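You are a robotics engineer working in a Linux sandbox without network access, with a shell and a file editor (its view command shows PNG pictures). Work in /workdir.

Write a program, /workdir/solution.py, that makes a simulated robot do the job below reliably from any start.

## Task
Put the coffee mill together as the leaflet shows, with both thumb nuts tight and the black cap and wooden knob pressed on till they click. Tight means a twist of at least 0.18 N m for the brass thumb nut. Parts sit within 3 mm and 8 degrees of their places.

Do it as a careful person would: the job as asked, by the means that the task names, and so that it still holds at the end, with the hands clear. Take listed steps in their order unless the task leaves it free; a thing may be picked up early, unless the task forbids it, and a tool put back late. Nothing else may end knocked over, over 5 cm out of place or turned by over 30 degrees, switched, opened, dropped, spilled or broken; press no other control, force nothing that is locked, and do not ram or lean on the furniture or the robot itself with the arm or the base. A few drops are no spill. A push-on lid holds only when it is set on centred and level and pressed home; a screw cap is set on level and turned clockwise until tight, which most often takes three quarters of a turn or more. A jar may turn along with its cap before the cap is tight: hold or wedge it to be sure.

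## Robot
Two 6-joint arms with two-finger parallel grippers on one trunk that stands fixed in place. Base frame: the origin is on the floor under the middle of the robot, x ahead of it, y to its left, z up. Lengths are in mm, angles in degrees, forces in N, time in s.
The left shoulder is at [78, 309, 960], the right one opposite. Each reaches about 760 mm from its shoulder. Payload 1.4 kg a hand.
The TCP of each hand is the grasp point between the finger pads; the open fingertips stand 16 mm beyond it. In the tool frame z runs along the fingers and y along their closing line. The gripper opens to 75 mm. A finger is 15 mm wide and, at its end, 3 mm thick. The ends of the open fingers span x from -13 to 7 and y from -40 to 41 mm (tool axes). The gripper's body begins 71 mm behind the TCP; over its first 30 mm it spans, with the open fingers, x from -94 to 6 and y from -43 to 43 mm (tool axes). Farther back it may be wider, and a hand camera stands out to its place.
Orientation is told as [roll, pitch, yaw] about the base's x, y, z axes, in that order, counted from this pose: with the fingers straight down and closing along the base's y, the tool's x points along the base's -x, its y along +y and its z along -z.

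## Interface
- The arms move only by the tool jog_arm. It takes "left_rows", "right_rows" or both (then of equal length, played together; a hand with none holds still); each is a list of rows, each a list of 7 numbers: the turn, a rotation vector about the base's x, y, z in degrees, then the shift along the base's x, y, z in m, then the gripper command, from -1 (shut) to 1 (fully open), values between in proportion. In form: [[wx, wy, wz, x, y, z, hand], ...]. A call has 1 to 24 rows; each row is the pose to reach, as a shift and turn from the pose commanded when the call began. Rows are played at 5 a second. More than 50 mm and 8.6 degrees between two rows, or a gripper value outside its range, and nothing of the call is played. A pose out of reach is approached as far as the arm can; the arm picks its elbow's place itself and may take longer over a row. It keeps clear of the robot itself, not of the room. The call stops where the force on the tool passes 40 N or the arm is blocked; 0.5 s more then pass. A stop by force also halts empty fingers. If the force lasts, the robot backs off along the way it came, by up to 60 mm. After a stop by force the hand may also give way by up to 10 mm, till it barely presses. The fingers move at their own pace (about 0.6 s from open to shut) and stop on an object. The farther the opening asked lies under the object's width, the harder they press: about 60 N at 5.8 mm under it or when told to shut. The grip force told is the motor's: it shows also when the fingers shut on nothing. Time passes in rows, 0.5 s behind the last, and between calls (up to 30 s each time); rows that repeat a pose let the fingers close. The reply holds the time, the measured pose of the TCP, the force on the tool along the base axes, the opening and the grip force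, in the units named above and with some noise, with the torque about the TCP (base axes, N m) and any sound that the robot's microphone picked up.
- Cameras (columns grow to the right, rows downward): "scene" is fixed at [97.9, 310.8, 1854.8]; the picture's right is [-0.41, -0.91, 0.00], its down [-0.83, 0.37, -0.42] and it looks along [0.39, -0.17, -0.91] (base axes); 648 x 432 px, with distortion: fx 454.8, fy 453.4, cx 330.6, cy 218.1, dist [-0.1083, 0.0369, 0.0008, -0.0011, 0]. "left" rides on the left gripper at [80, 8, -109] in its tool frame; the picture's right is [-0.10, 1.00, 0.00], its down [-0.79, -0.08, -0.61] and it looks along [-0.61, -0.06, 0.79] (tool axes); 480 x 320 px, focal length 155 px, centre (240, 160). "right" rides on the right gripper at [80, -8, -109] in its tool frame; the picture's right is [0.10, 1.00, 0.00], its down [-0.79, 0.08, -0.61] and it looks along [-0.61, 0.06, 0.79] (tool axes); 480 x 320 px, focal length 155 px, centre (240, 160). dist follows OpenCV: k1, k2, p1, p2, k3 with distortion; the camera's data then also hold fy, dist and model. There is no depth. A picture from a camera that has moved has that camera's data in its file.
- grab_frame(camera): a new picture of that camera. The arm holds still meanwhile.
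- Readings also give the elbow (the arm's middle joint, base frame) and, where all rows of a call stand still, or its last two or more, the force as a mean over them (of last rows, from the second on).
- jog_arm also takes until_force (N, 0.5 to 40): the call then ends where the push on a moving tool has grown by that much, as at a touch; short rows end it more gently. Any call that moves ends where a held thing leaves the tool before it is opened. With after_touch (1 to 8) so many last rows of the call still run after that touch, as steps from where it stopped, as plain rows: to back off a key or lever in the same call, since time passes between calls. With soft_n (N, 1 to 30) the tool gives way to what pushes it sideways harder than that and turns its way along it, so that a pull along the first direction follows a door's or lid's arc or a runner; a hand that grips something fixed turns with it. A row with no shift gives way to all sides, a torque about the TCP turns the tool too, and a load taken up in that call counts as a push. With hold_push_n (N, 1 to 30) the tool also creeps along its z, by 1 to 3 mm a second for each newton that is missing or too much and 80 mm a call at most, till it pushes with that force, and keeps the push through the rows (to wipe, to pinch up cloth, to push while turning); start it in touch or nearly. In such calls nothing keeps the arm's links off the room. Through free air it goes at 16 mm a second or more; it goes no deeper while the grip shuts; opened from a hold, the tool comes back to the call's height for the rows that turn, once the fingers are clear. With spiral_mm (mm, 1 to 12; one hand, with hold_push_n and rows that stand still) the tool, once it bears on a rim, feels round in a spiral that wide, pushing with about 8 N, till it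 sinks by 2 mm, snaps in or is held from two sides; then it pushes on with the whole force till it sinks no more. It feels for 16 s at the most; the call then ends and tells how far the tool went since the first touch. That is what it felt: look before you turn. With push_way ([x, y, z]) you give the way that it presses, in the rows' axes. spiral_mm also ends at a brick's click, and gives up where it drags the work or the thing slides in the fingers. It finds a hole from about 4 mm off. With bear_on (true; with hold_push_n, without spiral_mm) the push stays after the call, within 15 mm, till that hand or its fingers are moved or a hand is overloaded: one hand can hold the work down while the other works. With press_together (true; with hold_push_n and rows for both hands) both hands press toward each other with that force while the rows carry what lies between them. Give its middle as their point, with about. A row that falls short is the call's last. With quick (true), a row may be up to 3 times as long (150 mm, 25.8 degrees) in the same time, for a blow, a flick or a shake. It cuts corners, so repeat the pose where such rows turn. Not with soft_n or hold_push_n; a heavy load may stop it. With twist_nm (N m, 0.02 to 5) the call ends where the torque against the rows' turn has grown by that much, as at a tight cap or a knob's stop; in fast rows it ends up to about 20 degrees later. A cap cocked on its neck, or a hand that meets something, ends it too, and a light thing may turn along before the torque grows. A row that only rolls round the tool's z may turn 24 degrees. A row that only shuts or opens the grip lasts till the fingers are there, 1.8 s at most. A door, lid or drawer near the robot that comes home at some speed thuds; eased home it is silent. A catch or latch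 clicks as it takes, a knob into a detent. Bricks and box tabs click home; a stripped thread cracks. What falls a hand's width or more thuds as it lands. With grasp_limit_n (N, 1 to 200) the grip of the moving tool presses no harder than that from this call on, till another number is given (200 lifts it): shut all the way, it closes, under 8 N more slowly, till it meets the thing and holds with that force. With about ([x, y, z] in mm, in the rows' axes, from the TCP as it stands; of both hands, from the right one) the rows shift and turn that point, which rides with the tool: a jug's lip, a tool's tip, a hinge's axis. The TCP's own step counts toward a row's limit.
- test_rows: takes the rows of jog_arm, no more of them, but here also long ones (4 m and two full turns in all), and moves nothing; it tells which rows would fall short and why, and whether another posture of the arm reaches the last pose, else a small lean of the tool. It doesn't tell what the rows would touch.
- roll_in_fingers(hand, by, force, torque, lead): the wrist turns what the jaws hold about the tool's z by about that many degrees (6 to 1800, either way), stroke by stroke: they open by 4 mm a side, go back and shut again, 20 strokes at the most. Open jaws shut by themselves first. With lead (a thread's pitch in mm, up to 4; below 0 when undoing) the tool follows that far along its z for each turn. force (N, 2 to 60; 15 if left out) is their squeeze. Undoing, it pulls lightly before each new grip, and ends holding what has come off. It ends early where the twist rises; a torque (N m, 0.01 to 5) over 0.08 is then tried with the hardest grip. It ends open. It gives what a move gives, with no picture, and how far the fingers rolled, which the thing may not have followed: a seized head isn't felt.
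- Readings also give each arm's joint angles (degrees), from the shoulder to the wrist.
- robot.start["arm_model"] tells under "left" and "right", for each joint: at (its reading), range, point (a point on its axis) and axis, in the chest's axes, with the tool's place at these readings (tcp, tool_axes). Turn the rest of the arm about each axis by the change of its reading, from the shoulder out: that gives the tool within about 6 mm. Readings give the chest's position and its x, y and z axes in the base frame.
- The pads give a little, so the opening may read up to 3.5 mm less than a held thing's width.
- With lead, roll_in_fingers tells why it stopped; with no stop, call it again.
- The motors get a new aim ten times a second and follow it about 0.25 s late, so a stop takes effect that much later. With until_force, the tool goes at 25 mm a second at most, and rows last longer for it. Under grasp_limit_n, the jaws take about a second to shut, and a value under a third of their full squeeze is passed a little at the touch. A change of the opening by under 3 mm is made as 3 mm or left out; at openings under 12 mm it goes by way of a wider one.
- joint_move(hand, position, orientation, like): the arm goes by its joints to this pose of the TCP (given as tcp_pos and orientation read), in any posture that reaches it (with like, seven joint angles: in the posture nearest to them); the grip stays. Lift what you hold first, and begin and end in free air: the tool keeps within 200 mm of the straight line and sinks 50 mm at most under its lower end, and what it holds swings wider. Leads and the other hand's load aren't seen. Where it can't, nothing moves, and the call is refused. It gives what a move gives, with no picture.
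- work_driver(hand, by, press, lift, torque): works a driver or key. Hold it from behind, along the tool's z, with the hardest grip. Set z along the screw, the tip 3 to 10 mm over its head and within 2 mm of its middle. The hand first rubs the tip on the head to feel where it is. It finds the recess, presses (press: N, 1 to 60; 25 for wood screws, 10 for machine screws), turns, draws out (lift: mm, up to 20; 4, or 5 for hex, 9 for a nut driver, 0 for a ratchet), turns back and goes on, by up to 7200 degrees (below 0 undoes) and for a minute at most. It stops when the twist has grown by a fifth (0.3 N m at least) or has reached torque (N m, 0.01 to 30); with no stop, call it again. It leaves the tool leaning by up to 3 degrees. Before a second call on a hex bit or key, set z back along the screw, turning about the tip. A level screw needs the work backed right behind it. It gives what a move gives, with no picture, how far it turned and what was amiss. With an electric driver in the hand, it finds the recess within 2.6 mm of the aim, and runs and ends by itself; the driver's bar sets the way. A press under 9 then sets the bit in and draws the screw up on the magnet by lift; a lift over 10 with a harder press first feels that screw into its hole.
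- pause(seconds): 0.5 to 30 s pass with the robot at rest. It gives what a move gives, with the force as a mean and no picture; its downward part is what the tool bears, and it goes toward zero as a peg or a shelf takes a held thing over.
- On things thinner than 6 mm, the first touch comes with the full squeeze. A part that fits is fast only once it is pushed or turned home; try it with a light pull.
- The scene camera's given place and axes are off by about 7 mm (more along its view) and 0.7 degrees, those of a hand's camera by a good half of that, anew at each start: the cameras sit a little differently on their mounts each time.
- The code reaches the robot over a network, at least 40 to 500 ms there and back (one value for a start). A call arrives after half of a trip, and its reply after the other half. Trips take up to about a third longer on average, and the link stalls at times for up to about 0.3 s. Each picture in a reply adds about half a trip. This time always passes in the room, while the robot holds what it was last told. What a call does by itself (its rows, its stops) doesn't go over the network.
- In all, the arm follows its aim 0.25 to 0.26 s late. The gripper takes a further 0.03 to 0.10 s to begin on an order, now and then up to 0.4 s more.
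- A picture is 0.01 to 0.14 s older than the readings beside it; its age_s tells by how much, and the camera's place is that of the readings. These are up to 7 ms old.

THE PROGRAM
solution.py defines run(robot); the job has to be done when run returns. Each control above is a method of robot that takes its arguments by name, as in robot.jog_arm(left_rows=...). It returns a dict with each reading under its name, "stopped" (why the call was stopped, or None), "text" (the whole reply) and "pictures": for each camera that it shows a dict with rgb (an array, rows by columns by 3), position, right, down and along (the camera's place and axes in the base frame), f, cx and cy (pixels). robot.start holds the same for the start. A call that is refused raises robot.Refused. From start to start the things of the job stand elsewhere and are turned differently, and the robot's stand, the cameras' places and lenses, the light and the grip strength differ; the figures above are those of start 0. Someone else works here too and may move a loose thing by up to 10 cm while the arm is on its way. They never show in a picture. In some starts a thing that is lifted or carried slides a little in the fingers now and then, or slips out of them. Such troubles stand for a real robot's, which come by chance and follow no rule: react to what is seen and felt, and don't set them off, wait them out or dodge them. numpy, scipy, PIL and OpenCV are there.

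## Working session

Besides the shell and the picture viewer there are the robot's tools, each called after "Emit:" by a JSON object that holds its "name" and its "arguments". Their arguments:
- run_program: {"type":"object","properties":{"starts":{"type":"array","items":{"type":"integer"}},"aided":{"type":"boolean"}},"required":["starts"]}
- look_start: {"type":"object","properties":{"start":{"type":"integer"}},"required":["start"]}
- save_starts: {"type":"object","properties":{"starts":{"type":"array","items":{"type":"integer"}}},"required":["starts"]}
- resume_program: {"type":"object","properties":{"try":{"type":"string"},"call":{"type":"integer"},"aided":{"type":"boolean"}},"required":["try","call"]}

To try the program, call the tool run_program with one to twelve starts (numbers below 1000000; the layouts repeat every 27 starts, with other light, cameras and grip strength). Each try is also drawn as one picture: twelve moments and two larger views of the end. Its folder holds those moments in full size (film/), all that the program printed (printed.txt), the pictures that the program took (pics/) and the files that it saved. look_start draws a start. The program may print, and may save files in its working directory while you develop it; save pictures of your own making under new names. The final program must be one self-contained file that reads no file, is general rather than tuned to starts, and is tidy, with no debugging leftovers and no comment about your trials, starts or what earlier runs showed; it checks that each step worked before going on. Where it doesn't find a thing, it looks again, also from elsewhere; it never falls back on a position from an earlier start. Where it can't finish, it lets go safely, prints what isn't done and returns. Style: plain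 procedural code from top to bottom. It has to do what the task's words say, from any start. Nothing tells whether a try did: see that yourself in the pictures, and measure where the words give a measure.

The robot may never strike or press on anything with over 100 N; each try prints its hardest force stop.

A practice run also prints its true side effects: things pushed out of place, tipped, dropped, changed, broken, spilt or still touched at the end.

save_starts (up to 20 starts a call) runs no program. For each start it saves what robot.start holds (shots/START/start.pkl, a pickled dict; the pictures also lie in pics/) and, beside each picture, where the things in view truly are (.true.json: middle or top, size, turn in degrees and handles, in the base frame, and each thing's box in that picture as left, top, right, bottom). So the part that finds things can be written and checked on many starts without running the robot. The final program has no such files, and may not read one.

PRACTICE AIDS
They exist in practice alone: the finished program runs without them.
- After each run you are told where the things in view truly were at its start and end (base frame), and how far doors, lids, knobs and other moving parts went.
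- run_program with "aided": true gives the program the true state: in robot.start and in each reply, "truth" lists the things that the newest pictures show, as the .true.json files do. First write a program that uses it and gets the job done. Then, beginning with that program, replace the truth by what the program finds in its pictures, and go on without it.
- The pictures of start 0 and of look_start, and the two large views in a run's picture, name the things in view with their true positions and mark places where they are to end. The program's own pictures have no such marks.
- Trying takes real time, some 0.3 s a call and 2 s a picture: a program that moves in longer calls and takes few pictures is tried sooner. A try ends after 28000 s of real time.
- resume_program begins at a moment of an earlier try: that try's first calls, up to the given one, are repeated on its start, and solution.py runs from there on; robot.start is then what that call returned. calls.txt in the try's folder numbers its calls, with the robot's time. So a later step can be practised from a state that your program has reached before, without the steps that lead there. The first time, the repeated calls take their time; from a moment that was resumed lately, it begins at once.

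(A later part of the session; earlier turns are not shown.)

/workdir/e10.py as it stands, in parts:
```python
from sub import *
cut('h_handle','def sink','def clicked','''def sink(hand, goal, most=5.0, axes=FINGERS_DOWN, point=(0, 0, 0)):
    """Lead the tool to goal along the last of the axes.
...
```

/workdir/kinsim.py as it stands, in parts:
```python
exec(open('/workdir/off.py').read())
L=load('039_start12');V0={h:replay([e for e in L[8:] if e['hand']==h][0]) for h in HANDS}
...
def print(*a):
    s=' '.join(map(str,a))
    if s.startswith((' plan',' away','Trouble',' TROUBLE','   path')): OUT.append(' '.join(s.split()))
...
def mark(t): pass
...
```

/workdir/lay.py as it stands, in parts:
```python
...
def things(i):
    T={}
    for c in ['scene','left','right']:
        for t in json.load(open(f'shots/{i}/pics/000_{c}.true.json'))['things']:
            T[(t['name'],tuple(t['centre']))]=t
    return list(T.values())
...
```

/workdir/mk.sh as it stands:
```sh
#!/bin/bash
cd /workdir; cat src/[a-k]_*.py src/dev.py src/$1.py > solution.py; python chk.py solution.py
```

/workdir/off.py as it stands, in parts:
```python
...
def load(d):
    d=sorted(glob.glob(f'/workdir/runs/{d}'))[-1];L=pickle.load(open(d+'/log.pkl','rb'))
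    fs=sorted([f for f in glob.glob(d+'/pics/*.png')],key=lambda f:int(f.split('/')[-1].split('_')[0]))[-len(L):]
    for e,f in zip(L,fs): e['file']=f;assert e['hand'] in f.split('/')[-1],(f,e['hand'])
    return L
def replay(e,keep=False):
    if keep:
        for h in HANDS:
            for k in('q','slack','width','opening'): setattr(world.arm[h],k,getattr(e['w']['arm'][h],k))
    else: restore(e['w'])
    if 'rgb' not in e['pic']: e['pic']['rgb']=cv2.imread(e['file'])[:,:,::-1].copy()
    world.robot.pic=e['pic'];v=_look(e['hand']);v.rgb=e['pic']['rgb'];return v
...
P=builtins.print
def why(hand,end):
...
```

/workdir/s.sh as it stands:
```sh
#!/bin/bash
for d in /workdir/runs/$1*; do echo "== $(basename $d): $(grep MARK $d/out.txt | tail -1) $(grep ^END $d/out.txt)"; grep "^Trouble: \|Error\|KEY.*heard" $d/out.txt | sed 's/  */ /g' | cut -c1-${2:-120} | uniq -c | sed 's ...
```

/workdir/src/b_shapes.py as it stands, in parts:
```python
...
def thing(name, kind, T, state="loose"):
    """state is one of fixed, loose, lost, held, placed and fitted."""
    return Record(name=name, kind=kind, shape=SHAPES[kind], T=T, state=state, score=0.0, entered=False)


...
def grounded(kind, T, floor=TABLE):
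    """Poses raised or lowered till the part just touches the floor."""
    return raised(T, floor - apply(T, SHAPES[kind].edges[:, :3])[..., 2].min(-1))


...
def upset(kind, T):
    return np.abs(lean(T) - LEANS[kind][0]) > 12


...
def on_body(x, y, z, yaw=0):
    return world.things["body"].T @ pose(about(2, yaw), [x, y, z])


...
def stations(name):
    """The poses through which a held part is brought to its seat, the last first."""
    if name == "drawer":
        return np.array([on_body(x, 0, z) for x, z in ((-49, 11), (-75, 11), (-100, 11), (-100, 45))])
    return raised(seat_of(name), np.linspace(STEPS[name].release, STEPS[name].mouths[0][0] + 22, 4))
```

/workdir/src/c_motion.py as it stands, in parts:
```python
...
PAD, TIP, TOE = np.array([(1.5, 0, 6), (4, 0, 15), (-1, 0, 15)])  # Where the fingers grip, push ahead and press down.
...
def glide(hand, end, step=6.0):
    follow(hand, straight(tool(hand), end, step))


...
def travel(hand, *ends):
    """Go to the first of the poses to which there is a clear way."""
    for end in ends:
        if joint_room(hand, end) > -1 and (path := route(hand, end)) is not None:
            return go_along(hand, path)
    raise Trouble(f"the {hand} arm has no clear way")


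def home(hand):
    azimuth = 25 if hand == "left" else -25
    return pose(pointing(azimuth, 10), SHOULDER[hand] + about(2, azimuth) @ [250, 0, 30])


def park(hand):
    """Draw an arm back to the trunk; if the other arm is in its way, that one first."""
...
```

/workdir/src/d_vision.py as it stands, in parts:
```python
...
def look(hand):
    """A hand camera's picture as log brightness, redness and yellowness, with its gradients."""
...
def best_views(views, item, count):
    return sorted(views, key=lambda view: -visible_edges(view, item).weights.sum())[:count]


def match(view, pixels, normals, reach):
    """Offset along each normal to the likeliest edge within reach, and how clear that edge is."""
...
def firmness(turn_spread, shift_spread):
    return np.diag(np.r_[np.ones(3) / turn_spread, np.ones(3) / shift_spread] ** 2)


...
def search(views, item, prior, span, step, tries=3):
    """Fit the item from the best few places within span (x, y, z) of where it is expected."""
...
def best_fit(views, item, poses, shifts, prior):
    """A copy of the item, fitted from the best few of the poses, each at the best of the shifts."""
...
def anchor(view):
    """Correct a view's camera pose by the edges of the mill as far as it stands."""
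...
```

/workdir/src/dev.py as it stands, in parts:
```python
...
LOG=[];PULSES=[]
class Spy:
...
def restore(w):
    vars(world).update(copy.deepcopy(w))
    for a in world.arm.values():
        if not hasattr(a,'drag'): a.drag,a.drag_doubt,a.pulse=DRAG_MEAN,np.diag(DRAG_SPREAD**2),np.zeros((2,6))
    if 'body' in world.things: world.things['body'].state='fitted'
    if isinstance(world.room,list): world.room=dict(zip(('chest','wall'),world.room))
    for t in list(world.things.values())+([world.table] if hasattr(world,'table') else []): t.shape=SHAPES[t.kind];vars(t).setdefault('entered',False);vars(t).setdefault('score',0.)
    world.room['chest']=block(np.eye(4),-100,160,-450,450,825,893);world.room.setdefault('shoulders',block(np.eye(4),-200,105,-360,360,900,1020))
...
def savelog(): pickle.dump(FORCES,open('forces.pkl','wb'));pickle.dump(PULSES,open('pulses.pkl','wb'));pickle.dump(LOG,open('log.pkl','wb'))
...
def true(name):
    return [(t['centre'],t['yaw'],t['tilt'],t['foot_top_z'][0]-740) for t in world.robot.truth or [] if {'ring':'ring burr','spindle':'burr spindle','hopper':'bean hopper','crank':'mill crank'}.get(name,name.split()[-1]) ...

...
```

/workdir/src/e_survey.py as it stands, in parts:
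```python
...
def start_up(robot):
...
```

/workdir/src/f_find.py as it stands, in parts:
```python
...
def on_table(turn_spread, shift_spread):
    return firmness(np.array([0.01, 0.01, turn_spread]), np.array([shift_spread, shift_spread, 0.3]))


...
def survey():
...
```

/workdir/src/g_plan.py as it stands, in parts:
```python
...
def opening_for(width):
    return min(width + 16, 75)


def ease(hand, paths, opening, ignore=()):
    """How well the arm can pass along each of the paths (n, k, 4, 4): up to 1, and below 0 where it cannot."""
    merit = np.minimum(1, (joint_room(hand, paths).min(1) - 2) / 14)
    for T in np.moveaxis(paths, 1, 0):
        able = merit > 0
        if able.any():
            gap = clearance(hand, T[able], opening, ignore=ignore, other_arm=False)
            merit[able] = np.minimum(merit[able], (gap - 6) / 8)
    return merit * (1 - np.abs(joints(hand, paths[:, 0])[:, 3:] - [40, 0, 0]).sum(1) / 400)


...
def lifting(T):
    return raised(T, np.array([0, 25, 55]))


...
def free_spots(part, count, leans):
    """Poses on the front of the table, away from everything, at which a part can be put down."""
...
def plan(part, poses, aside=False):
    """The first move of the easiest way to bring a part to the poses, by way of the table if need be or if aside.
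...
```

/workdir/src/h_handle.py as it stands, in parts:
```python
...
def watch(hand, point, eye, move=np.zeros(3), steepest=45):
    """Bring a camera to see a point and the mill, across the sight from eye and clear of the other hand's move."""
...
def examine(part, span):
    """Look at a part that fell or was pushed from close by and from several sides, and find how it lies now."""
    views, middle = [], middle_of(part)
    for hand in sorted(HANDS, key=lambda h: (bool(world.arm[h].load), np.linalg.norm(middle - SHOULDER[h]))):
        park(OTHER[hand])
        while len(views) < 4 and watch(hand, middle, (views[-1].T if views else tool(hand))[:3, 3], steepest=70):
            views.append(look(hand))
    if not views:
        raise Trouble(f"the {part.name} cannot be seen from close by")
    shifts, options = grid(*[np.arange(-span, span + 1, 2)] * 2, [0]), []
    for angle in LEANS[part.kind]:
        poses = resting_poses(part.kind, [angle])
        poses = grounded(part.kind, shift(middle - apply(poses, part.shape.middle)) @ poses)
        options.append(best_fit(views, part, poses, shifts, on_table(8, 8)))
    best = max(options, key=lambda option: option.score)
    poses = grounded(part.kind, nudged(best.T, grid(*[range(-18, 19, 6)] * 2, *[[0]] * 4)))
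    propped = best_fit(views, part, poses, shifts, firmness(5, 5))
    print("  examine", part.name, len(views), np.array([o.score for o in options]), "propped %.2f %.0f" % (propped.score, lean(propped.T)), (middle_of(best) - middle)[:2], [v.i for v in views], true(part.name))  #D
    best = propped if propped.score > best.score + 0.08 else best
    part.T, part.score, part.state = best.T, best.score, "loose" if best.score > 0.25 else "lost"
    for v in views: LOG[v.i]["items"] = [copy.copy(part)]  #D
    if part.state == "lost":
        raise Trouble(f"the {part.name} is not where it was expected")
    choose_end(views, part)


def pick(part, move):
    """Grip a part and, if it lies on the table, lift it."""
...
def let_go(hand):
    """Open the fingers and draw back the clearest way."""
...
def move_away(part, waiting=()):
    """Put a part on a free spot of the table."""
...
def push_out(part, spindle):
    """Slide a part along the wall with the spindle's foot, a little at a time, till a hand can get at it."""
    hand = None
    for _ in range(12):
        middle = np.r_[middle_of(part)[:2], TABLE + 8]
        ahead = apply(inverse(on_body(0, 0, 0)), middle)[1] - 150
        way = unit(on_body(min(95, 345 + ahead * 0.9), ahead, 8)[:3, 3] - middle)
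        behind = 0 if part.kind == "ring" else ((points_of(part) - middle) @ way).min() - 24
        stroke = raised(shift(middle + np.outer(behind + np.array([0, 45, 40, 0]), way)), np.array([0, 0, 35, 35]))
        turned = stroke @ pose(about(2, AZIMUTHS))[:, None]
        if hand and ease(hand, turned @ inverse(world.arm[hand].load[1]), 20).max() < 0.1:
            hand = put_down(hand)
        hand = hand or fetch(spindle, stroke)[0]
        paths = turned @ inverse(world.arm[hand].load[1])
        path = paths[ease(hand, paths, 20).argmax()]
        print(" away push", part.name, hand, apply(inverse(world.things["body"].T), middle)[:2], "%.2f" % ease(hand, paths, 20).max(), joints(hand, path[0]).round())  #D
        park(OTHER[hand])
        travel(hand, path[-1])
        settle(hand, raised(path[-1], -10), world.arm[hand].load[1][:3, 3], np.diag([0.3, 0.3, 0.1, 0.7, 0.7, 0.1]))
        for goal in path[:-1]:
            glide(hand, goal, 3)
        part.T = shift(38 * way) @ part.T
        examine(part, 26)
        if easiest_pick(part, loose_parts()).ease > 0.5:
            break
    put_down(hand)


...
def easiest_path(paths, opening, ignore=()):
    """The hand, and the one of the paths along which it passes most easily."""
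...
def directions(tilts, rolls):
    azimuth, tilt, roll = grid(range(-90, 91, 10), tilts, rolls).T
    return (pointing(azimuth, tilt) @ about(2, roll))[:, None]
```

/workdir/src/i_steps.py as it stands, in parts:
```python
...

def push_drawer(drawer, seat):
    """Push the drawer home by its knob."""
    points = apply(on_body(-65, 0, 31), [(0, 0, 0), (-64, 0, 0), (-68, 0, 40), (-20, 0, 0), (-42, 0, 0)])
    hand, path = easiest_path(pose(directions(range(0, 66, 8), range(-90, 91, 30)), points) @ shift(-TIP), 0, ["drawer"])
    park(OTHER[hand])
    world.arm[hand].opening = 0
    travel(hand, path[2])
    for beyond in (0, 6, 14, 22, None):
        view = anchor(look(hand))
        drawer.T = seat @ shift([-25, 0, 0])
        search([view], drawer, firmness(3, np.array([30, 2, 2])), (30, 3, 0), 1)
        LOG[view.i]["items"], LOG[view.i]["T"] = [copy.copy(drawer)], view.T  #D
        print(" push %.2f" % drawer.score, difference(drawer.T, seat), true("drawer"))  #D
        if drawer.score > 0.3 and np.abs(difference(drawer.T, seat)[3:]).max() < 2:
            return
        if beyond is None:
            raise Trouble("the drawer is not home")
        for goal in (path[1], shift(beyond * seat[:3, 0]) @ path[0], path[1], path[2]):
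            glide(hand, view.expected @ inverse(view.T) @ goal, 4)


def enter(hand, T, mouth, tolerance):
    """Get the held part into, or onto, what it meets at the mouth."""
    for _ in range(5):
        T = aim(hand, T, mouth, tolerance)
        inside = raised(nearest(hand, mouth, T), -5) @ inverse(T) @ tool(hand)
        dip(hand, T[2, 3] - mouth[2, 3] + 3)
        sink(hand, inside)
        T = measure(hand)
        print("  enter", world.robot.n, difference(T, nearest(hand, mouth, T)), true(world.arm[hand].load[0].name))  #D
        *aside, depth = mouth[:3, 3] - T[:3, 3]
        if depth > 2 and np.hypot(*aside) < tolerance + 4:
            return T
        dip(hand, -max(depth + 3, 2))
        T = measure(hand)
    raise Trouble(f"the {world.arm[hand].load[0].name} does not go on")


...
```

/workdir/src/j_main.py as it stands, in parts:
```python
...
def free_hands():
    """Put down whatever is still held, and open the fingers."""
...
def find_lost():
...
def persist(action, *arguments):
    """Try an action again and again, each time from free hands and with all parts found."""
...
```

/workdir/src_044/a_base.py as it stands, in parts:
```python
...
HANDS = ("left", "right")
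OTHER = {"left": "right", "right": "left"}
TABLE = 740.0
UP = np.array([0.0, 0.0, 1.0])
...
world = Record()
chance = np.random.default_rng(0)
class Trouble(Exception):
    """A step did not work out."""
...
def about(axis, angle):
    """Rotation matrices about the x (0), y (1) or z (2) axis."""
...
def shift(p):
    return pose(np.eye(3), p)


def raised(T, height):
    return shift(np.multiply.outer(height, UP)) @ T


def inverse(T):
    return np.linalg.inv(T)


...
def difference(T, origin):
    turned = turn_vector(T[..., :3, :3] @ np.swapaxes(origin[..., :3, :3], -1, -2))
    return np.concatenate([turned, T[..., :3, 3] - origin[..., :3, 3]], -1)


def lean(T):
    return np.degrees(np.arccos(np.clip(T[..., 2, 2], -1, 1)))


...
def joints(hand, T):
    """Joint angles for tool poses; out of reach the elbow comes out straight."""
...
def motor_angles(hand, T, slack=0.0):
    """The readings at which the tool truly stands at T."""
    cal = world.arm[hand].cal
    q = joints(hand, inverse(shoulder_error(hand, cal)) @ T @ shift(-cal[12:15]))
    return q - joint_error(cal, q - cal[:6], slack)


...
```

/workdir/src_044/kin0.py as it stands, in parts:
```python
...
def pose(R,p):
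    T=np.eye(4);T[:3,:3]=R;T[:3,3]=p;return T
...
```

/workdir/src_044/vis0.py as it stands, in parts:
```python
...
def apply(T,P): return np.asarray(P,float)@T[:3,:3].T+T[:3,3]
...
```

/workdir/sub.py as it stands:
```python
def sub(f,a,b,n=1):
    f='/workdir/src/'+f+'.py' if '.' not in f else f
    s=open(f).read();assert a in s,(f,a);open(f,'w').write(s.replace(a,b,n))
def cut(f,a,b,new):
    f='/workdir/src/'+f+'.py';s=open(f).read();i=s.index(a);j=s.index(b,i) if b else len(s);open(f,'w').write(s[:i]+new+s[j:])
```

View /workdir/v/a.png

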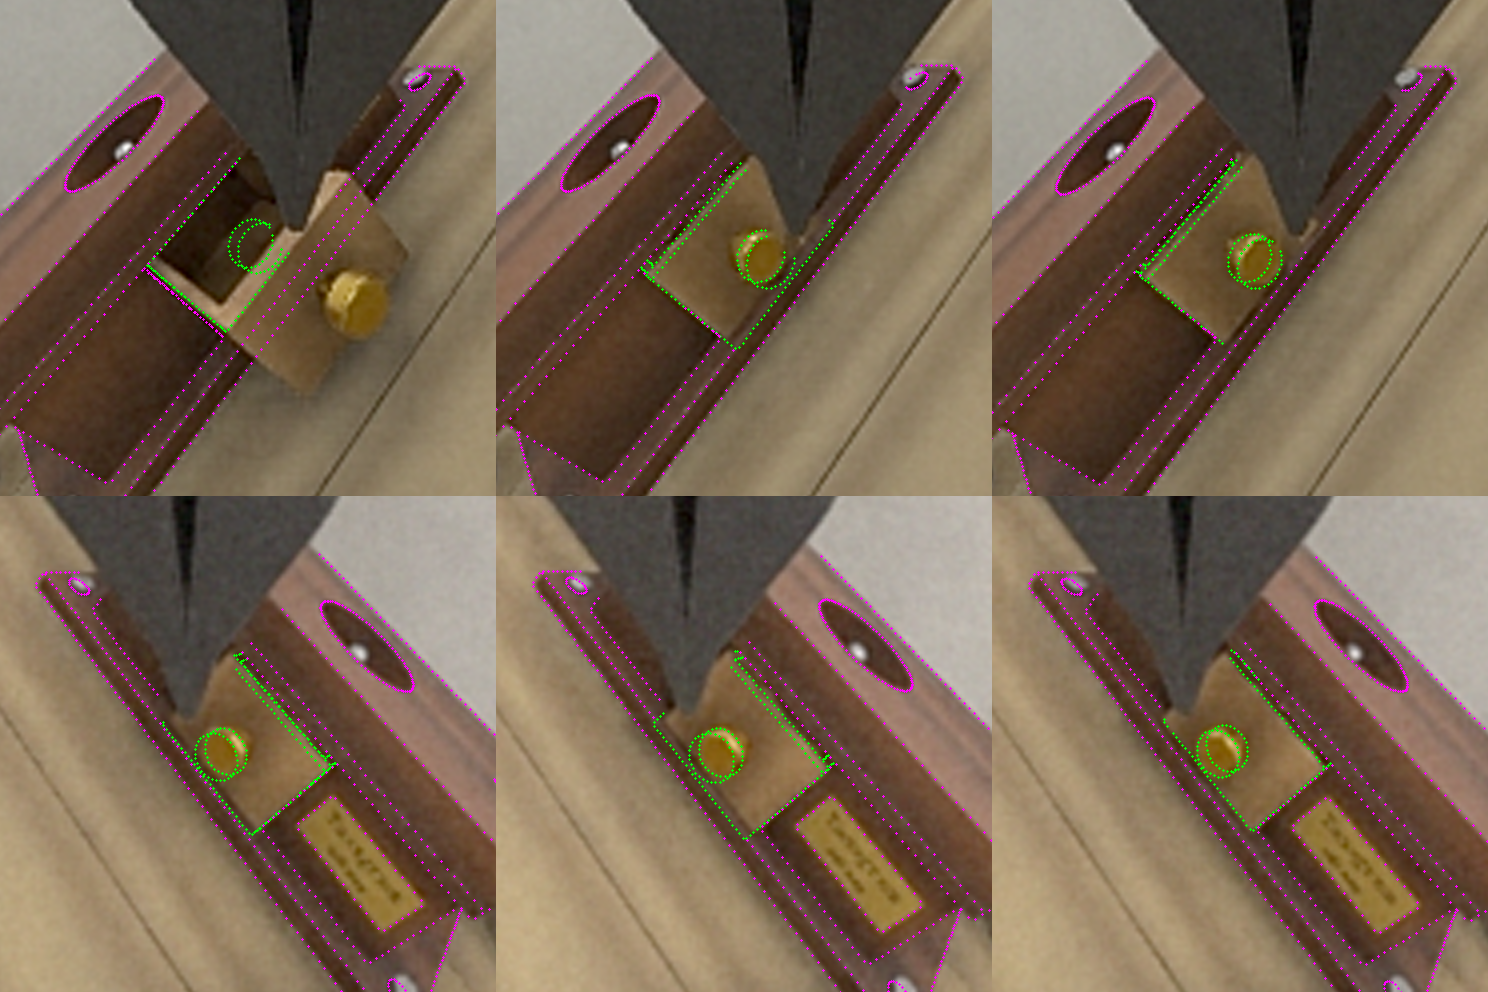

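```bash
cd /workdir && python - <<'E'
from sub import *
cut('i_steps','def push_drawer(','def enter(','''def push_drawer(drawer, seat):
    """Push the drawer home by its knob, which hangs low at first, with the other hand looking on from the side."""
    points = apply(on_body(-65, 0, 31), [(0, 0, 0), (-64, 0, -8), (-68, 0, 40), (-20, 0, -2), (-42, 0, -5)])
    hand, path = easiest_path(pose(directions(range(0, 66, 8), range(-90, 91, 30)), points) @ shift(-TIP), 0, ["drawer"])
    park(OTHER[hand])
    world.arm[hand].opening = 0
    travel(hand, path[2])
    view = anchor(look(hand))
    end, start = view.expected @ inverse(view.T) @ path[:2]
    glide(hand, start, 4)
    watch(OTHER[hand], points[0], points[1], 1.3 * (points[0] - points[1]), steepest=60)
    poses = [seat @ pose(about(1, -5 * (out > 37)), [-out, 0, 0]) for out in range(0, 56, 5)]
    for beyond in (0, 4, 10, 18, None):
        views = [anchor(look(h)) for h in HANDS]
        seen = best_fit(views, drawer, poses, np.outer(range(-2, 3), seat[:3, 0]), firmness(1, np.array([3, 0.7, 0.5])))
        drawer.T = seen.T
        for v in views: LOG[v.i]["items"], LOG[v.i]["T"] = [copy.copy(drawer)], v.T  #D
        print(" push %.2f" % seen.score, difference(drawer.T, seat), true("drawer"))  #D
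        if beyond != 0 and seen.score > 0.3 and np.abs(difference(drawer.T, seat)[3:]).max() < 2:
            return
        if beyond is None:
            raise Trouble("the drawer is not home")
        glide(hand, shift(beyond * seat[:3, 0]) @ end, 4)
        glide(hand, start, 4)


''')
sub('h_handle','''    best = max(options, key=lambda option: option.score)
''','''    best = max(options, key=lambda option: option.score - 0.06 * upset(part.kind, option.T))
''')
sub('h_handle','''        for goal in path[:-1]:
            glide(hand, goal, 3)
        part.T = shift(38 * way) @ part.T
        examine(part, 26)''','''        for goal in [*shift(np.outer([0] if behind else [0, 8, -8], np.cross(UP, way))) @ path[0], *path[1:-1]]:
            glide(hand, goal, 3)
        part.T = shift(20 * way) @ part.T
        examine(part, 28)''')
sub('h_handle','''np.array([0, 45, 40, 0]), way)), np.array([0, 0, 35, 35]))''','''np.array([0, 45, 34, 34, 0]), way)), np.array([0, 0, 0, 35, 35]))''')
sub('h_handle','''    """Slide a part along the wall with the spindle's foot, a little at a time, till a hand can get at it."""''','''    """Slide a part along the wall with the spindle's foot, a little at a time, till a hand can get at it.

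    The foot draws the ring by its hole and pushes the other parts from behind.
    """''')
E
cat > src/ex7.py <<'E'
TIGHTEN=False
def tumble(name,want):
    part=world.things[name];move=plan(part,stations(name),aside=True);pick(part,move);h=move.hand;arm=world.arm[h]
    spots=free_spots(part,60,[0]);best=None
    H=inverse(arm.load[1]);R=Rotation.random(4000,random_state=1).as_matrix();R=R[np.argsort(np.abs(lean(pose(R))-want))]
    for chunk in np.array_split(R,10):
        T=grounded(part.kind,pose(chunk,spots[chance.integers(0,len(spots),len(chunk))][:,:3,3]),TABLE+30)
        T=T[apply(inverse(world.table.T),T[:,:3,3])[:,0]>-185]
        m=ease(h,lifting(T[:,None])@H,opening_for(arm.width),[name])
        if m.max()>0.2: best=T[m.argmax()];break
    travel(h,raised(best,25)@H);glide(h,best@H);let_go(h);part.state='lost';look(h)
    print(' TUMBLED',name,'%.0f'%lean(best),true(name))
def run(robot):
    start_up(Spy(robot));t0=time.time()
    try:
        survey();mark('survey')
        k=int(abs(robot.start['left_tcp_pos'][0])*10)%3
        names=[('ring','left nut','spindle','cap'),('bush','dial','right nut','crank'),('lid','cap','ring','bush','hopper')][k]
        for n in names:
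            try: tumble(n,100 if n in('spindle','hopper','crank') else 140);find_lost()
            except Trouble as t: print('Trouble: tumble',t);free_hands()
        mark('tumbled')
        for n in names:
            def right(n):
                p=world.things[n]
                for _ in range(7):
                    if not upset(p.kind,p.T): break
                    move_away(p)
                look('left');a=true(n);look('right');print(' RIGHTED',n,'%.0f'%lean(p.T),a or true(n))
            try: persist(right,n)
            except Trouble as t: print('Trouble: gave up',t)
        persist(install,'drawer')
        for h in HANDS: park(h)
    except Exception: print(traceback.format_exc()[-700:])
    finally:
        savelog();print('END',round(time.time()-t0),round(time.process_time()))
TRIES=3
E
./mk.sh ex7
```

```text
undefined set() unused {'assemble'} lines 2302
```

Emit:
{"name": "run_program", "arguments": {"starts": [8,12,19,11,7,22], "aided": true}}

```text
start 8: the program ran to its end; ended at 670 s after 302 calls; force stops 0; side effects: none; picture: runs/046_start8/film.png
truly, at the start (base frame, mm): grounds drawer middle [618.0, -213.0, 761.0], turned 97.0 degrees; ring burr middle [527.0, 169.0, 749.0], turned -17.0 degrees; burr spindle middle [543.0, 248.0, 806.0], turned 87.0 degrees; bean hopper middle [486.0, -338.0, 763.0], turned -178.0 degrees; brass bush middle [500.0, 469.0, 749.0], turned 60.0 degrees; hopper lid middle [420.0, 219.0, 752.0], turned 44.0 degrees; grind dial middle [452.0, 392.0, 749.0], turned -1.0 degrees; mill crank middle [560.0, -465.0, 755.0], turned -3.0 degrees; brass thumb nut middle [493.0, -141.0, 749.0], turned -137.0 degrees; brass thumb nut middle [475.0, -197.0, 749.0], turned -128.0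 degrees; black spindle cap middle [527.0, 390.0, 750.0], turned -180.0 degrees; wooden crank knob middle [430.0, -96.0, 754.0], turned -35.0 degrees; leaflet middle [694.0, 367.0, 888.0], turned -97.0 degrees
truly, at the end (base frame, mm): grounds drawer middle [588.0, 18.0, 771.0], turned -94.0 degrees; ring burr middle [519.0, 162.0, 749.0], turned -15.0 degrees; burr spindle middle [543.0, 248.0, 806.0], turned 87.0 degrees; bean hopper middle [483.0, -396.0, 763.0], turned 174.0 degrees; brass bush middle [488.0, 489.0, 749.0], turned 55.0 degrees; hopper lid middle [449.0, 294.0, 752.0], turned 77.0 degrees; grind dial middle [452.0, 392.0, 749.0], turned -1.0 degrees; mill crank middle [560.0, -465.0, 755.0], turned -3.0 degrees; brass thumb nut middle [493.0, -141.0, 749.0], turned -137.0 degrees; brass thumb nut middle [475.0, -197.0, 749.0], turned -128.0 degrees; black spindle cap middle [551.0, 333.0, 750.0], turned 180.0 degrees; wooden crank knob middle [430.0, -96.0, 754.0], turned -35.0 degrees; leaflet middle [694.0, 367.0, 888.0], turned -97.0 degrees

start 12: the program ran to its end; ended at 806 s after 447 calls; force stops 0; side effects: none; picture: runs/046_start12/film.png
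truly, at the start (base frame, mm): grounds drawer middle [529.0, -423.0, 761.0], turned -60.0 degrees; ring burr middle [375.0, -98.0, 749.0], turned 45.0 degrees; burr spindle middle [381.0, 250.0, 806.0], turned 18.0 degrees; bean hopper middle [515.0, -245.0, 763.0], turned 168.0 degrees; brass bush middle [326.0, -4.0, 749.0], turned 9.0 degrees; hopper lid middle [386.0, 134.0, 752.0], turned -109.0 degrees; grind dial middle [414.0, 352.0, 749.0], turned 61.0 degrees; mill crank middle [350.0, -259.0, 755.0], turned -96.0 degrees; brass thumb nut middle [347.0, -473.0, 749.0], turned 3.0 degrees; brass thumb nut middle [424.0, -352.0, 749.0], turned -25.0 degrees; black spindle cap middle [304.0, 375.0, 750.0], turned 151.0 degrees; wooden crank knob middle [286.0, -91.0, 754.0], turned 134.0 degrees; leaflet middle [596.0, 333.0, 888.0], turned -91.0 degrees; red tape gun middle [254.0, 764.0, 769.0], turned 9.0 degrees
truly, at the end (base frame, mm): grounds drawer middle [481.0, -10.0, 771.0], turned -90.0 degrees; ring burr middle [375.0, -98.0, 749.0], turned 45.0 degrees; burr spindle middle [381.0, 250.0, 806.0], turned 18.0 degrees; bean hopper middle [515.0, -245.0, 763.0], turned 168.0 degrees; brass bush middle [334.0, 194.0, 749.0], turned 29.0 degrees; hopper lid middle [386.0, 134.0, 752.0], turned -109.0 degrees; grind dial middle [415.0, 313.0, 749.0], turned 41.0 degrees; mill crank middle [326.0, -282.0, 755.0], turned -80.0 degrees; brass thumb nut middle [347.0, -473.0, 749.0], turned 3.0 degrees; brass thumb nut middle [407.0, -416.0, 749.0], turned -44.0 degrees; black spindle cap middle [304.0, 375.0, 750.0], turned 151.0 degrees; wooden crank knob middle [286.0, -91.0, 754.0], turned 134.0 degrees; leaflet middle [596.0, 333.0, 888.0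], turned -91.0 degrees; red tape gun middle [254.0, 764.0, 769.0], turned 9.0 degrees

start 19: the program ran to its end; ended at 694 s after 319 calls; force stops 0; side effects: none; picture: runs/046_start19/film.png
truly, at the start (base frame, mm): grounds drawer middle [597.0, -232.0, 761.0], turned -54.0 degrees; ring burr middle [468.0, 541.0, 749.0], turned 160.0 degrees; burr spindle middle [417.0, 288.0, 806.0], turned 56.0 degrees; bean hopper middle [510.0, 19.0, 763.0], turned -9.0 degrees; brass bush middle [344.0, 378.0, 749.0], turned -109.0 degrees; hopper lid middle [455.0, 400.0, 752.0], turned -123.0 degrees; grind dial middle [314.0, 577.0, 749.0], turned -34.0 degrees; mill crank middle [416.0, 183.0, 755.0], turned -105.0 degrees; brass thumb nut middle [375.0, -208.0, 749.0], turned -40.0 degrees; brass thumb nut middle [646.0, -131.0, 749.0], turned -12.0 degrees; black spindle cap middle [461.0, 615.0, 750.0], turned -118.0 degrees; wooden crank knob middle [470.0, -107.0, 754.0], turned -130.0 degrees; leaflet middle [584.0, 564.0, 888.0], turned -84.0 degrees
truly, at the end (base frame, mm): grounds drawer middle [512.0, 209.0, 771.0], turned -83.0 degrees; burr spindle middle [417.0, 288.0, 806.0], turned 56.0 degrees; bean hopper middle [510.0, 19.0, 763.0], turned -9.0 degrees; brass bush middle [358.0, 414.0, 749.0], turned -111.0 degrees; hopper lid middle [455.0, 400.0, 752.0], turned -123.0 degrees; mill crank middle [362.0, -169.0, 751.0], turned 152.0 degrees; brass thumb nut middle [397.0, -112.0, 749.0], turned -37.0 degrees; brass thumb nut middle [491.0, -260.0, 749.0], turned -46.0 degrees; wooden crank knob middle [470.0, -107.0, 754.0], turned -130.0 degrees; leaflet middle [584.0, 564.0, 888.0], turned -84.0 degrees

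start 11: the program ran to its end; ended at 440 s after 208 calls; force stops 0; side effects: none; picture: runs/046_start11/film.png
truly, at the start (base frame, mm): grounds drawer middle [511.0, -353.0, 761.0], turned -105.0 degrees; ring burr middle [467.0, 448.0, 749.0], turned -16.0 degrees; burr spindle middle [465.0, 520.0, 806.0], turned 29.0 degrees; bean hopper middle [464.0, -80.0, 763.0], turned 179.0 degrees; brass bush middle [456.0, 363.0, 749.0], turned 61.0 degrees; hopper lid middle [410.0, 226.0, 752.0], turned -59.0 degrees; grind dial middle [395.0, 506.0, 749.0], turned 174.0 degrees; mill crank middle [600.0, -204.0, 755.0], turned -1.0 degrees; brass thumb nut middle [437.0, -215.0, 749.0], turned -178.0 degrees; brass thumb nut middle [378.0, 105.0, 749.0], turned 66.0 degrees; black spindle cap middle [385.0, 423.0, 750.0], turned -132.0 degrees; wooden crank knob middle [504.0, -227.0, 754.0], turned -78.0 degrees; leaflet middle [617.0, 429.0, 888.0], turned -94.0 degrees
truly, at the end (base frame, mm): grounds drawer middle [526.0, 90.0, 771.0], turned -91.0 degrees; ring burr middle [467.0, 448.0, 749.0], turned -16.0 degrees; burr spindle middle [465.0, 520.0, 806.0], turned 29.0 degrees; bean hopper middle [464.0, -80.0, 763.0], turned 179.0 degrees; brass bush middle [449.0, 302.0, 749.0], turned 50.0 degrees; hopper lid middle [410.0, 226.0, 752.0], turned -59.0 degrees; grind dial middle [403.0, 484.0, 749.0], turned 176.0 degrees; mill crank middle [450.0, -393.0, 755.0], turned -42.0 degrees; brass thumb nut middle [345.0, -237.0, 749.0], turned 179.0 degrees; brass thumb nut middle [378.0, 105.0, 749.0], turned 66.0 degrees; black spindle cap middle [385.0, 423.0, 750.0], turned -132.0 degrees; wooden crank knob middle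 [504.0, -227.0, 754.0], turned -78.0 degrees; leaflet middle [617.0, 429.0, 888.0], turned -94.0 degrees

start 7: the program ran to its end; ended at 578 s after 260 calls; force stops 0; side effects: none; picture: runs/046_start7/film.png
truly, at the start (base frame, mm): grounds drawer middle [447.0, -289.0, 761.0], turned 7.0 degrees; ring burr middle [352.0, 529.0, 749.0], turned 115.0 degrees; burr spindle middle [434.0, 341.0, 806.0], turned -14.0 degrees; bean hopper middle [563.0, -21.0, 763.0], turned 163.0 degrees; brass bush middle [425.0, 287.0, 749.0], turned -153.0 degrees; hopper lid middle [495.0, 425.0, 752.0], turned 75.0 degrees; grind dial middle [477.0, 102.0, 749.0], turned -133.0 degrees; mill crank middle [582.0, -172.0, 755.0], turned 22.0 degrees; brass thumb nut middle [569.0, -255.0, 749.0], turned -135.0 degrees; brass thumb nut middle [433.0, -135.0, 749.0], turned -72.0 degrees; black spindle cap middle [438.0, 575.0, 750.0], turned -32.0 degrees; wooden crank knob middle [414.0, -29.0, 754.0], turned -141.0 degrees; leaflet middle [652.0, 527.0, 888.0], turned -93.0 degrees
truly, at the end (base frame, mm): grounds drawer middle [554.0, 172.0, 771.0], turned -90.0 degrees; bean hopper middle [563.0, -21.0, 763.0], turned 163.0 degrees; brass bush middle [425.0, 287.0, 749.0], turned -153.0 degrees; hopper lid middle [495.0, 425.0, 752.0], turned 75.0 degrees; grind dial middle [477.0, 102.0, 749.0], turned -133.0 degrees; mill crank middle [582.0, -172.0, 755.0], turned 22.0 degrees; brass thumb nut middle [569.0, -255.0, 749.0], turned -135.0 degrees; brass thumb nut middle [387.0, -153.0, 749.0], turned -72.0 degrees; black spindle cap middle [451.0, 520.0, 750.0], turned -44.0 degrees; wooden crank knob middle [414.0, -29.0,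 754.0], turned -141.0 degrees; leaflet middle [652.0, 527.0, 888.0], turned -93.0 degrees

start 22: the program ran to its end; ended at 224 s after 79 calls; force stops 0; side effects: mill nut1 is still touched; picture: runs/046_start22/film.png
truly, at the start (base frame, mm): grounds drawer middle [601.0, -196.0, 761.0], turned -30.0 degrees; ring burr middle [449.0, 311.0, 749.0], turned -179.0 degrees; burr spindle middle [309.0, 504.0, 806.0], turned 14.0 degrees; bean hopper middle [362.0, 12.0, 763.0], turned -92.0 degrees; brass bush middle [425.0, 374.0, 749.0], turned 77.0 degrees; hopper lid middle [337.0, 197.0, 752.0], turned -98.0 degrees; grind dial middle [434.0, 549.0, 749.0], turned 41.0 degrees; mill crank middle [535.0, -95.0, 755.0], turned -12.0 degrees; brass thumb nut middle [446.0, -182.0, 749.0], turned -25.0 degrees; brass thumb nut middle [462.0, -360.0, 749.0], turned -171.0 degrees; black spindle cap middle [379.0, 279.0, 750.0], turned -175.0 degrees; wooden crank knob middle [351.0, -182.0, 754.0], turned 37.0 degrees; leaflet middle [584.0, 436.0, 888.0], turned -87.0 degrees
truly, at the end (base frame, mm): grounds drawer middle [601.0, -196.0, 761.0], turned -30.0 degrees; ring burr middle [449.0, 311.0, 749.0], turned -179.0 degrees; bean hopper middle [362.0, 12.0, 763.0], turned -92.0 degrees; brass bush middle [425.0, 374.0, 749.0], turned 77.0 degrees; hopper lid middle [337.0, 197.0, 752.0], turned -98.0 degrees; mill crank middle [535.0, -95.0, 755.0], turned -12.0 degrees; brass thumb nut middle [446.0, -182.0, 749.0], turned -25.0 degrees; brass thumb nut middle [367.0, -329.0, 752.0], turned -168.0 degrees; black spindle cap middle [379.0, 279.0, 750.0], turned -175.0 degrees; wooden crank knob middle [351.0, -182.0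, 754.0], turned 37.0 degrees; leaflet middle [584.0, 436.0, 888.0], turned -87.0 degrees
```

```bash
cd /workdir && for s in 8 12 19 11 7 22; do echo == $s; grep "away\|examine\|Trouble\|TROUBLE\|TUMBLED\|RIGHTED\|^ push\|Error" runs/046_start$s/out.txt | sed 's/  */ /g;s/\.0,/,/g' | cut -c1-150; done; tail -12 runs/046_start22/out.txt
```

```text
== 8
Trouble: tumble the left arm has no clear way
Trouble: tumble the cap is no longer where it was
Trouble: tumble the left arm has no clear way
Trouble: tumble the left arm has no clear way
Trouble: tumble the right arm has no clear way
 examine cap 4 [0.62 0.34 0.46] propped 0.67 3 [0.3 0.59] [55, 57, 59, 61] [([551, 333, 750.0], 180, 0, 0.0)]
 RIGHTED lid 0 [([449, 294, 752.0], 77, 0, 0.0)]
 RIGHTED cap 0 [([551, 333, 750.0], 180, 0, 0.0)]
 RIGHTED ring 0 [([519, 162, 749.0], -15, 0, 0.0)]
 RIGHTED bush 0 [([488, 489, 749.0], 55, 0, 0.0)]
 RIGHTED hopper 0 [([483, -396, 763.0], 174, 0, 0.0)]
 push 0.57 [ -0.26 -5.9 -0.08 -46.82 5.03 0.02] [([538, 23, 770.0], -95, 5, 4.0)]
 push 0.47 [-0.03 -0.52 0.96 1.51 -0.16 -0.1 ] [([588, 18, 771.0], -94, 0, 10.0)]
== 12
Trouble: tumble the left arm has no clear way
Trouble: tumble the left arm has no clear way
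Trouble: tumble the right arm has no clear way
Trouble: tumble the right arm has no clear way
 RIGHTED bush 0 [([334, 194, 749.0], 29, 0, 0.0)]
 RIGHTED dial 0 [([415, 313, 749.0], 41, 0, 0.0)]
 RIGHTED right nut 0 [([347, -473, 749.0], 3, 0, 0.0), ([407, -416, 749.0], -44, 0, 0.0)]
 RIGHTED crank 0 [([326, -282, 755.0], -80, 0, 0.0)]
Trouble: the drawer does not go in
 TROUBLE at 351 ['install', 'start_drawer'] [[([401, -7, 772.0], -90, 1, 10.0)]]
 push 0.54 [ 0.75 -5.16 0.45 -45.4 -0.1 -0.31] [([433, -10, 770.0], -91, 5, 5.0)]
 push 0.56 [-0.16 -0.58 1.07 0.77 -0.42 0.01] [([481, -10, 771.0], -90, 0, 10.0)]
== 19
Trouble: tumble the left arm has no clear way
Trouble: tumble the left arm has no clear way
Trouble: tumble the right arm has no clear way
 TUMBLED crank 91 [([362, -169, 751.0], 152, 90, -5.0)]
 examine crank 4 [0.16 0.28 0.31] propped 0.32 90 [ 3.81 -3.84] [53, 55, 57, 59] [([362, -169, 751.0], 152, 90, -5.0)]
 RIGHTED bush 0 [([358, 414, 749.0], -111, 0, 0.0)]
 RIGHTED dial 0 [([361, 637, 749.0], -44, 0, 0.0)]
 RIGHTED right nut 0 [([375, -208, 749.0], -40, 0, 0.0), ([491, -260, 749.0], -46, 0, 0.0)]
 away left nut right 0.28 0.96 0.99 w 29 lean 0>0
 away crank right 0.037 0.14 0.93 w 23 lean 95>15
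Trouble: the right arm has no clear way
 TROUBLE at 232 ['right', 'move_away', 'pick', 'travel'] [[([362, -169, 751.0], 152, 90, -5.0)]]
 away crank right 0.037 0.14 0.93 w 23 lean 95>0
Trouble: the right arm has no clear way
 TROUBLE at 232 ['right', 'move_away', 'pick', 'travel'] [[([362, -169, 751.0], 152, 90, -5.0)]]
 away crank right 0.038 0.14 0.93 w 23 lean 95>0
Trouble: the right arm has no clear way
 TROUBLE at 232 ['right', 'move_away', 'pick', 'travel'] [[([362, -169, 751.0], 152, 90, -5.0)]]
 away crank right 0.038 0.14 0.93 w 23 lean 95>0
Trouble: the right arm has no clear way
 TROUBLE at 232 ['right', 'move_away', 'pick', 'travel'] [[([362, -169, 751.0], 152, 90, -5.0)]]
Trouble: gave up the right arm has no clear way
 push 0.63 [ 0.54 -4.93 -0.28 -46.16 -5.35 0.2 ] [([464, 204, 770.0], -84, 5, 4.0)]
 push 0.53 [-0.32 -0.15 1.14 1. 0.4 -0.08] [([512, 209, 771.0], -83, 0, 10.0)]
== 11
Trouble: tumble the left arm has no clear way
Trouble: tumble the left arm has no clear way
Trouble: tumble the right arm has no clear way
Trouble: tumble the right arm has no clear way
 RIGHTED bush 0 [([449, 302, 749.0], 50, 0, 0.0)]
 RIGHTED dial 0 [([403, 484, 749.0], 176, 0, 0.0)]
 RIGHTED right nut 0 [([345, -237, 749.0], 179, 0, 0.0), ([378, 105, 749.0], 66, 0, 0.0)]
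 RIGHTED crank 0 [([450, -393, 755.0], -42, 0, 0.0)]
 push 0.47 [ 0.41 -5.15 0.05 -45.05 1.81 0.42] [([479, 93, 770.0], -92, 5, 5.0)]
 push 0.42 [ 0.07 0.01 -0.01 0.91 0.52 -0. ] [([526, 90, 771.0], -91, 0, 10.0)]
== 7
Trouble: tumble the left arm has no clear way
Trouble: tumble the right arm has no clear way
Trouble: tumble the left arm has no clear way
Trouble: tumble the left arm has no clear way
 RIGHTED ring 0 [([416, 462, 749.0], 103, 0, 0.0)]
 RIGHTED left nut 0 [([569, -255, 749.0], -135, 0, 0.0), ([387, -153, 749.0], -72, 0, 0.0)]
 RIGHTED spindle 0 [([422, 387, 806.0], -18, 0, 0.0)]
 RIGHTED cap 0 [([451, 520, 750.0], -44, 0, 0.0)]
 push 0.51 [ -0. -4.13 -0.15 -47.06 0.09 0.22] [([505, 173, 770.0], -90, 5, 4.0)]
 push 0.43 [-0.13 0. 0.27 0.78 0.24 0. ] [([554, 172, 771.0], -90, 0, 10.0)]
== 22
Trouble: tumble the right arm has no clear way
 raise Trouble(f"the {hand} arm has no clear way")
<run_path>.Trouble: the right arm has no clear way
 except Trouble as t: print('Trouble: tumble',t);free_hands()
 raise Trouble(f"the {part.name} does not get down to the table")
<run_path>.Trouble: the bush does not get down to the table
Traceback (most recent call last):
  File "solution.py", line 2286, in run
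    except Trouble as t: print('Trouble: tumble',t);free_hands()
                                                    ~~~~~~~~~~^^
  File "solution.py", line 2140, in free_hands
    put_down(hand)
    ~~~~~~~~^^^^^^
  File "solution.py", line 1624, in put_down
    raise Trouble(f"the {part.name} does not get down to the table")
<run_path>.Trouble: the bush does not get down to the table

END 195 41
```

```bash
cd /workdir && head -12 runs/046_start22/out.txt | cut -c1-200; python - <<'E'
import glob,re,collections
W=collections.defaultdict(list)
for f in glob.glob('/workdir/runs/04[0-6]*/out.txt'):
    n=None
    for l in open(f):
        m=re.match(r' (plan|away) (?:left |right )?(\w+) (left|right) .* w (\d+)',l)
        if m: n=m[2]+m[4]
        if l.startswith('   width') and n: W[n].append(float(l.split()[1]))
for k,v in W.items(): print(k,sorted(v) if k[:3] in('nut','bus') else (min(v),max(v),len(v)))
E
cat > t9.py <<'E'
exec(open('/workdir/off.py').read())
L=load('046_start19');e=[e for e in L if e['n']<=232][-1];replay(e)
world.arm['right'].load=None;world.things['left nut'].state='loose';world.things['left nut'].T=grounded('nut',world.things['left nut'].T)
for h in HANDS: world.arm[h].q=motor_angles(h,home(h))
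p=world.things['crank'];m=plan(p,stations('crank'),True);P(m.info,m.hand);why(m.hand,raised(p.T@m.grasp,55))
E
python t9.py
```

```text
MARK survey 60
   recheck 0.36 44 [-0.04  0.13  0.67  0.43]
   recheck 0.39 54 [ 0.07 -2.73  0.1   0.72]
   recheck 0.37 60 [-0.12 -0.5   0.31  0.36]
   settled [ 0.3   0.12  0.04  0.56 -0.16  0.18]
   width 28.2 53.1
   in hand 0.25 0.46 43 [ -0.22 -32.04  -0.03  -3.84  -0.16  -5.64] arm [-0.33 -0.03  0.02] [0]
Trouble: tumble the right arm has no clear way
   in hand 0.47 0.47 43 [-0.18 -1.46 -0.09 -0.08 -0.15 -0.7 ] arm [ 0.04 -0.07  0.  ] [0]
   sink 77 0 [0.39 0.85 9.73] [ 0.11  0.12 -0.17]
   sink 78 1 [0.4  0.86 9.66] [ 0.11  0.12 -0.16]
   sink 79 2 [0.39 0.76 9.59] [ 0.09  0.12 -0.16]
hopper27 (26.0, 26.6, 25)
drawer54 (55.2, 56.1, 13)
drawer10 (9.6, 10.1, 48)
ring49 (48.4, 49.1, 25)
spindle9 (7.2, 8.2, 27)
nut29 [28.1, 28.2, 28.2, 28.2, 28.3, 28.3, 28.3, 28.3, 28.3, 28.3, 28.3, 28.4, 28.4, 28.4, 28.5, 28.5, 28.5, 28.6, 28.6, 28.6, 28.6, 28.7, 28.8, 28.8, 28.8, 28.8, 28.9, 28.9, 29.0, 29.0]
dial23 (20.0, 23.0, 8)
spindle11 (10.8, 10.9, 7)
crank23 (21.8, 22.1, 14)
bush26 [0.0, 0.0, 0.0, 0.0, 0.0, 0.0, 25.2, 25.2, 25.5, 25.5, 25.6, 25.6, 25.7, 25.7, 25.7, 25.8, 25.8]
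cap25 (24.5, 24.9, 7)
ring4 (6.3, 9.6, 4)
drawer3 (2.9, 2.9, 1)
lid29 (28.5, 28.8, 8)
knob27 (26.7, 27.0, 9)
knob39 (39.2, 39.2, 1)
0.038 0.14 0.93 w 23 lean 95>15 right
ends [ 37.67 -57.3 ] [ 16.15 -51.46] [[ -25.14   -4.49  105.69   68.73   -0.1     0.05]
 [  -9.14   89.07  120.58 -139.47   75.11  160.79]]
0 0 room -54 at 21 k 23 25 c -57 need -59 table -57 71 75
0 900 room -54 at 21 k 27 28 c -57 need -59 table -57 71 75
0 980 room -54 at 21 k 29 30 c -57 need -59 table -57 71 75
0 1060 room -54 at 23 k 34 35 c -57 need -59 table -57 71 75
50 0 room -70 at 22 k 22 25 c -69 need -53 table -69 71 75
50 900 room -67 at 22 k 26 27 c -57 need -59 table -57 71 75
50 980 room -56 at 25 k 29 30 c -57 need -59 table -57 71 75
50 1060 room -56 at 21 k 33 34 c -57 need -59 table -57 71 75
110 0 room -89 at 20 k 20 24 c -86 need -50 table -86 71 75
110 900 room -88 at 20 k 18 26 c -44 need -43 chest -44 71 75
110 980 room -77 at 20 k 27 28 c -57 need -59 table -57 71 75
110 1060 room -58 at 26 k 31 32 c -57 need -59 table -57 71 75
```

```bash
cd /workdir && python - <<'E'
from sub import *
sub('g_plan','return merit * (1 - np.abs(joints(hand, paths[:, 0])[:, 3:] - [40, 0, 0]).sum(1) / 400)','return merit * np.maximum(1 - np.abs(joints(hand, paths[:, 0])[:, 3:] - [40, 0, 0]).sum(1) / 400, 0.1)')
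E
cat >> off.py <<'E'
def surveyed(d):
    L=load(d);w=pickle.load(open(f'/workdir/runs/{d}/w_survey.pkl','rb'));restore(w)
    V=[replay(e,True) for e in L if e['n']<=w['call']];tr={}
    for e in L[:len(V)]:
        for t in e['truth'] or []: tr[t['name'],round(t['centre'][0]),round(t['centre'][1])]=t
    return V,list(tr.values())
E
cat > t9.py <<'E'
exec(open('/workdir/off.py').read())
def print(*a): pass
for d in sorted(glob.glob('runs/04[3-6]_*/w_survey.pkl')):
    d=d.split('/')[1];V,tr=surveyed(d);s=d
    for n in ('left nut','right nut','bush'):
        p=world.things[n];t=min(tr,key=lambda t:np.linalg.norm(t['centre']-p.T[:3,3]))['name'][-4:]
        r=[]
        for kind in('nut','bush'):
            q=thing(n,kind,p.T);r.append(search(best_views(V,q,6),q,on_table(8,8),(4,4,0),2))
        s+=' | %s %s %.2f %.2f %.2f'%(n[-4:],t if t!=n[-4:] else '',p.evidence,*r)
    P(s)
E
python t9.py
```

```text
043_start15 |  nut  1.21 0.80 0.36 |  nut  1.21 0.80 0.34 | bush  0.93 0.47 0.55
043_start17 |  nut  1.16 0.71 0.39 |  nut  1.07 0.64 0.36 | bush  0.95 0.43 0.56
043_start25 |  nut  1.06 0.67 0.31 |  nut  1.03 0.66 0.38 | bush  0.91 0.34 0.53
043_start28 |  nut  1.26 0.84 0.36 |  nut  1.22 0.83 0.40 | bush  0.94 0.47 0.61
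043_start29 |  nut  1.18 0.78 0.37 |  nut  1.11 0.75 0.44 | bush  0.90 0.39 0.52
043_start30 |  nut  1.06 0.64 0.39 |  nut  0.89 0.55 0.34 | bush  0.99 0.33 0.59
043_start32 |  nut  1.09 0.69 0.39 |  nut  1.10 0.69 0.32 | bush  0.85 0.29 0.47
043_start35 |  nut  1.11 0.70 0.37 |  nut  1.17 0.74 0.36 | bush  0.82 0.38 0.44
043_start37 |  nut  1.17 0.77 0.31 |  nut  1.05 0.66 0.42 | bush  0.90 0.46 0.53
043_start40 |  nut  1.01 0.63 0.40 |  nut  0.88 0.56 0.40 | bush  0.91 0.43 0.52
044_start29 |  nut  1.16 0.75 0.37 |  nut  1.11 0.74 0.44 | bush  0.94 0.42 0.56
044_start30 |  nut  1.06 0.64 0.39 |  nut  0.93 0.56 0.35 | bush  1.05 0.33 0.61
044_start31 |  nut  1.23 0.83 0.37 |  nut  1.23 0.83 0.38 | bush  0.80 0.50 0.53
044_start33 |  nut  1.09 0.69 0.36 |  nut  1.04 0.68 0.36 | bush  0.85 0.42 0.46
044_start35 |  nut  1.16 0.74 0.39 |  nut  1.17 0.73 0.36 | bush  0.87 0.42 0.46
044_start37 |  nut  1.17 0.75 0.34 |  nut  0.98 0.64 0.43 | bush  0.90 0.44 0.51
044_start40 |  nut  1.06 0.69 0.44 |  nut  0.97 0.61 0.38 | bush  0.92 0.41 0.54
044_start42 |  nut  1.16 0.77 0.37 |  nut  1.16 0.75 0.34 | bush  0.97 0.43 0.60
044_start44 |  nut  1.12 0.69 0.40 |  nut  1.04 0.64 0.36 | bush  0.89 0.39 0.47
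044_start52 |  nut  1.17 0.75 0.32 |  nut  1.13 0.74 0.40 | bush  1.00 0.36 0.64
045_start1 |  nut  1.17 0.75 0.31 |  nut  1.14 0.79 0.39 | bush  0.79 0.40 0.42
045_start13 |  nut  1.10 0.74 0.40 |  nut  1.06 0.69 0.42 | bush  0.99 0.37 0.63
045_start2 |  nut  1.15 0.72 0.38 |  nut  0.98 0.62 0.38 | bush  0.86 0.43 0.52
045_start23 |  nut  1.15 0.74 0.41 |  nut  1.17 0.75 0.41 | bush  0.96 0.41 0.55
045_start3 |  nut  1.04 0.61 0.36 |  nut  1.06 0.71 0.37 | bush  0.90 0.33 0.50
045_start5 |  nut  1.21 0.82 0.33 |  nut  1.21 0.81 0.38 | bush  0.94 0.37 0.57
045_start9 |  nut  1.14 0.72 0.38 |  nut  1.20 0.78 0.35 | bush  1.03 0.36 0.67
046_start11 |  nut  1.09 0.64 0.34 |  nut  0.97 0.61 0.34 | bush  0.87 0.40 0.48
046_start12 |  nut  1.14 0.76 0.38 |  nut  1.14 0.76 0.40 | bush  1.12 0.38 0.71
046_start19 |  nut  1.23 0.82 0.33 |  nut  1.05 0.70 0.41 | bush  1.09 0.42 0.67
046_start22 |  nut  1.16 0.78 0.36 |  nut bush 0.88 0.47 0.53 | bush  nut 0.73 0.70 0.38
046_start7 |  nut  1.08 0.70 0.37 |  nut  1.07 0.68 0.38 | bush  0.93 0.40 0.57
046_start8 |  nut  1.14 0.75 0.37 |  nut  1.14 0.73 0.36 | bush  0.90 0.44 0.49
```

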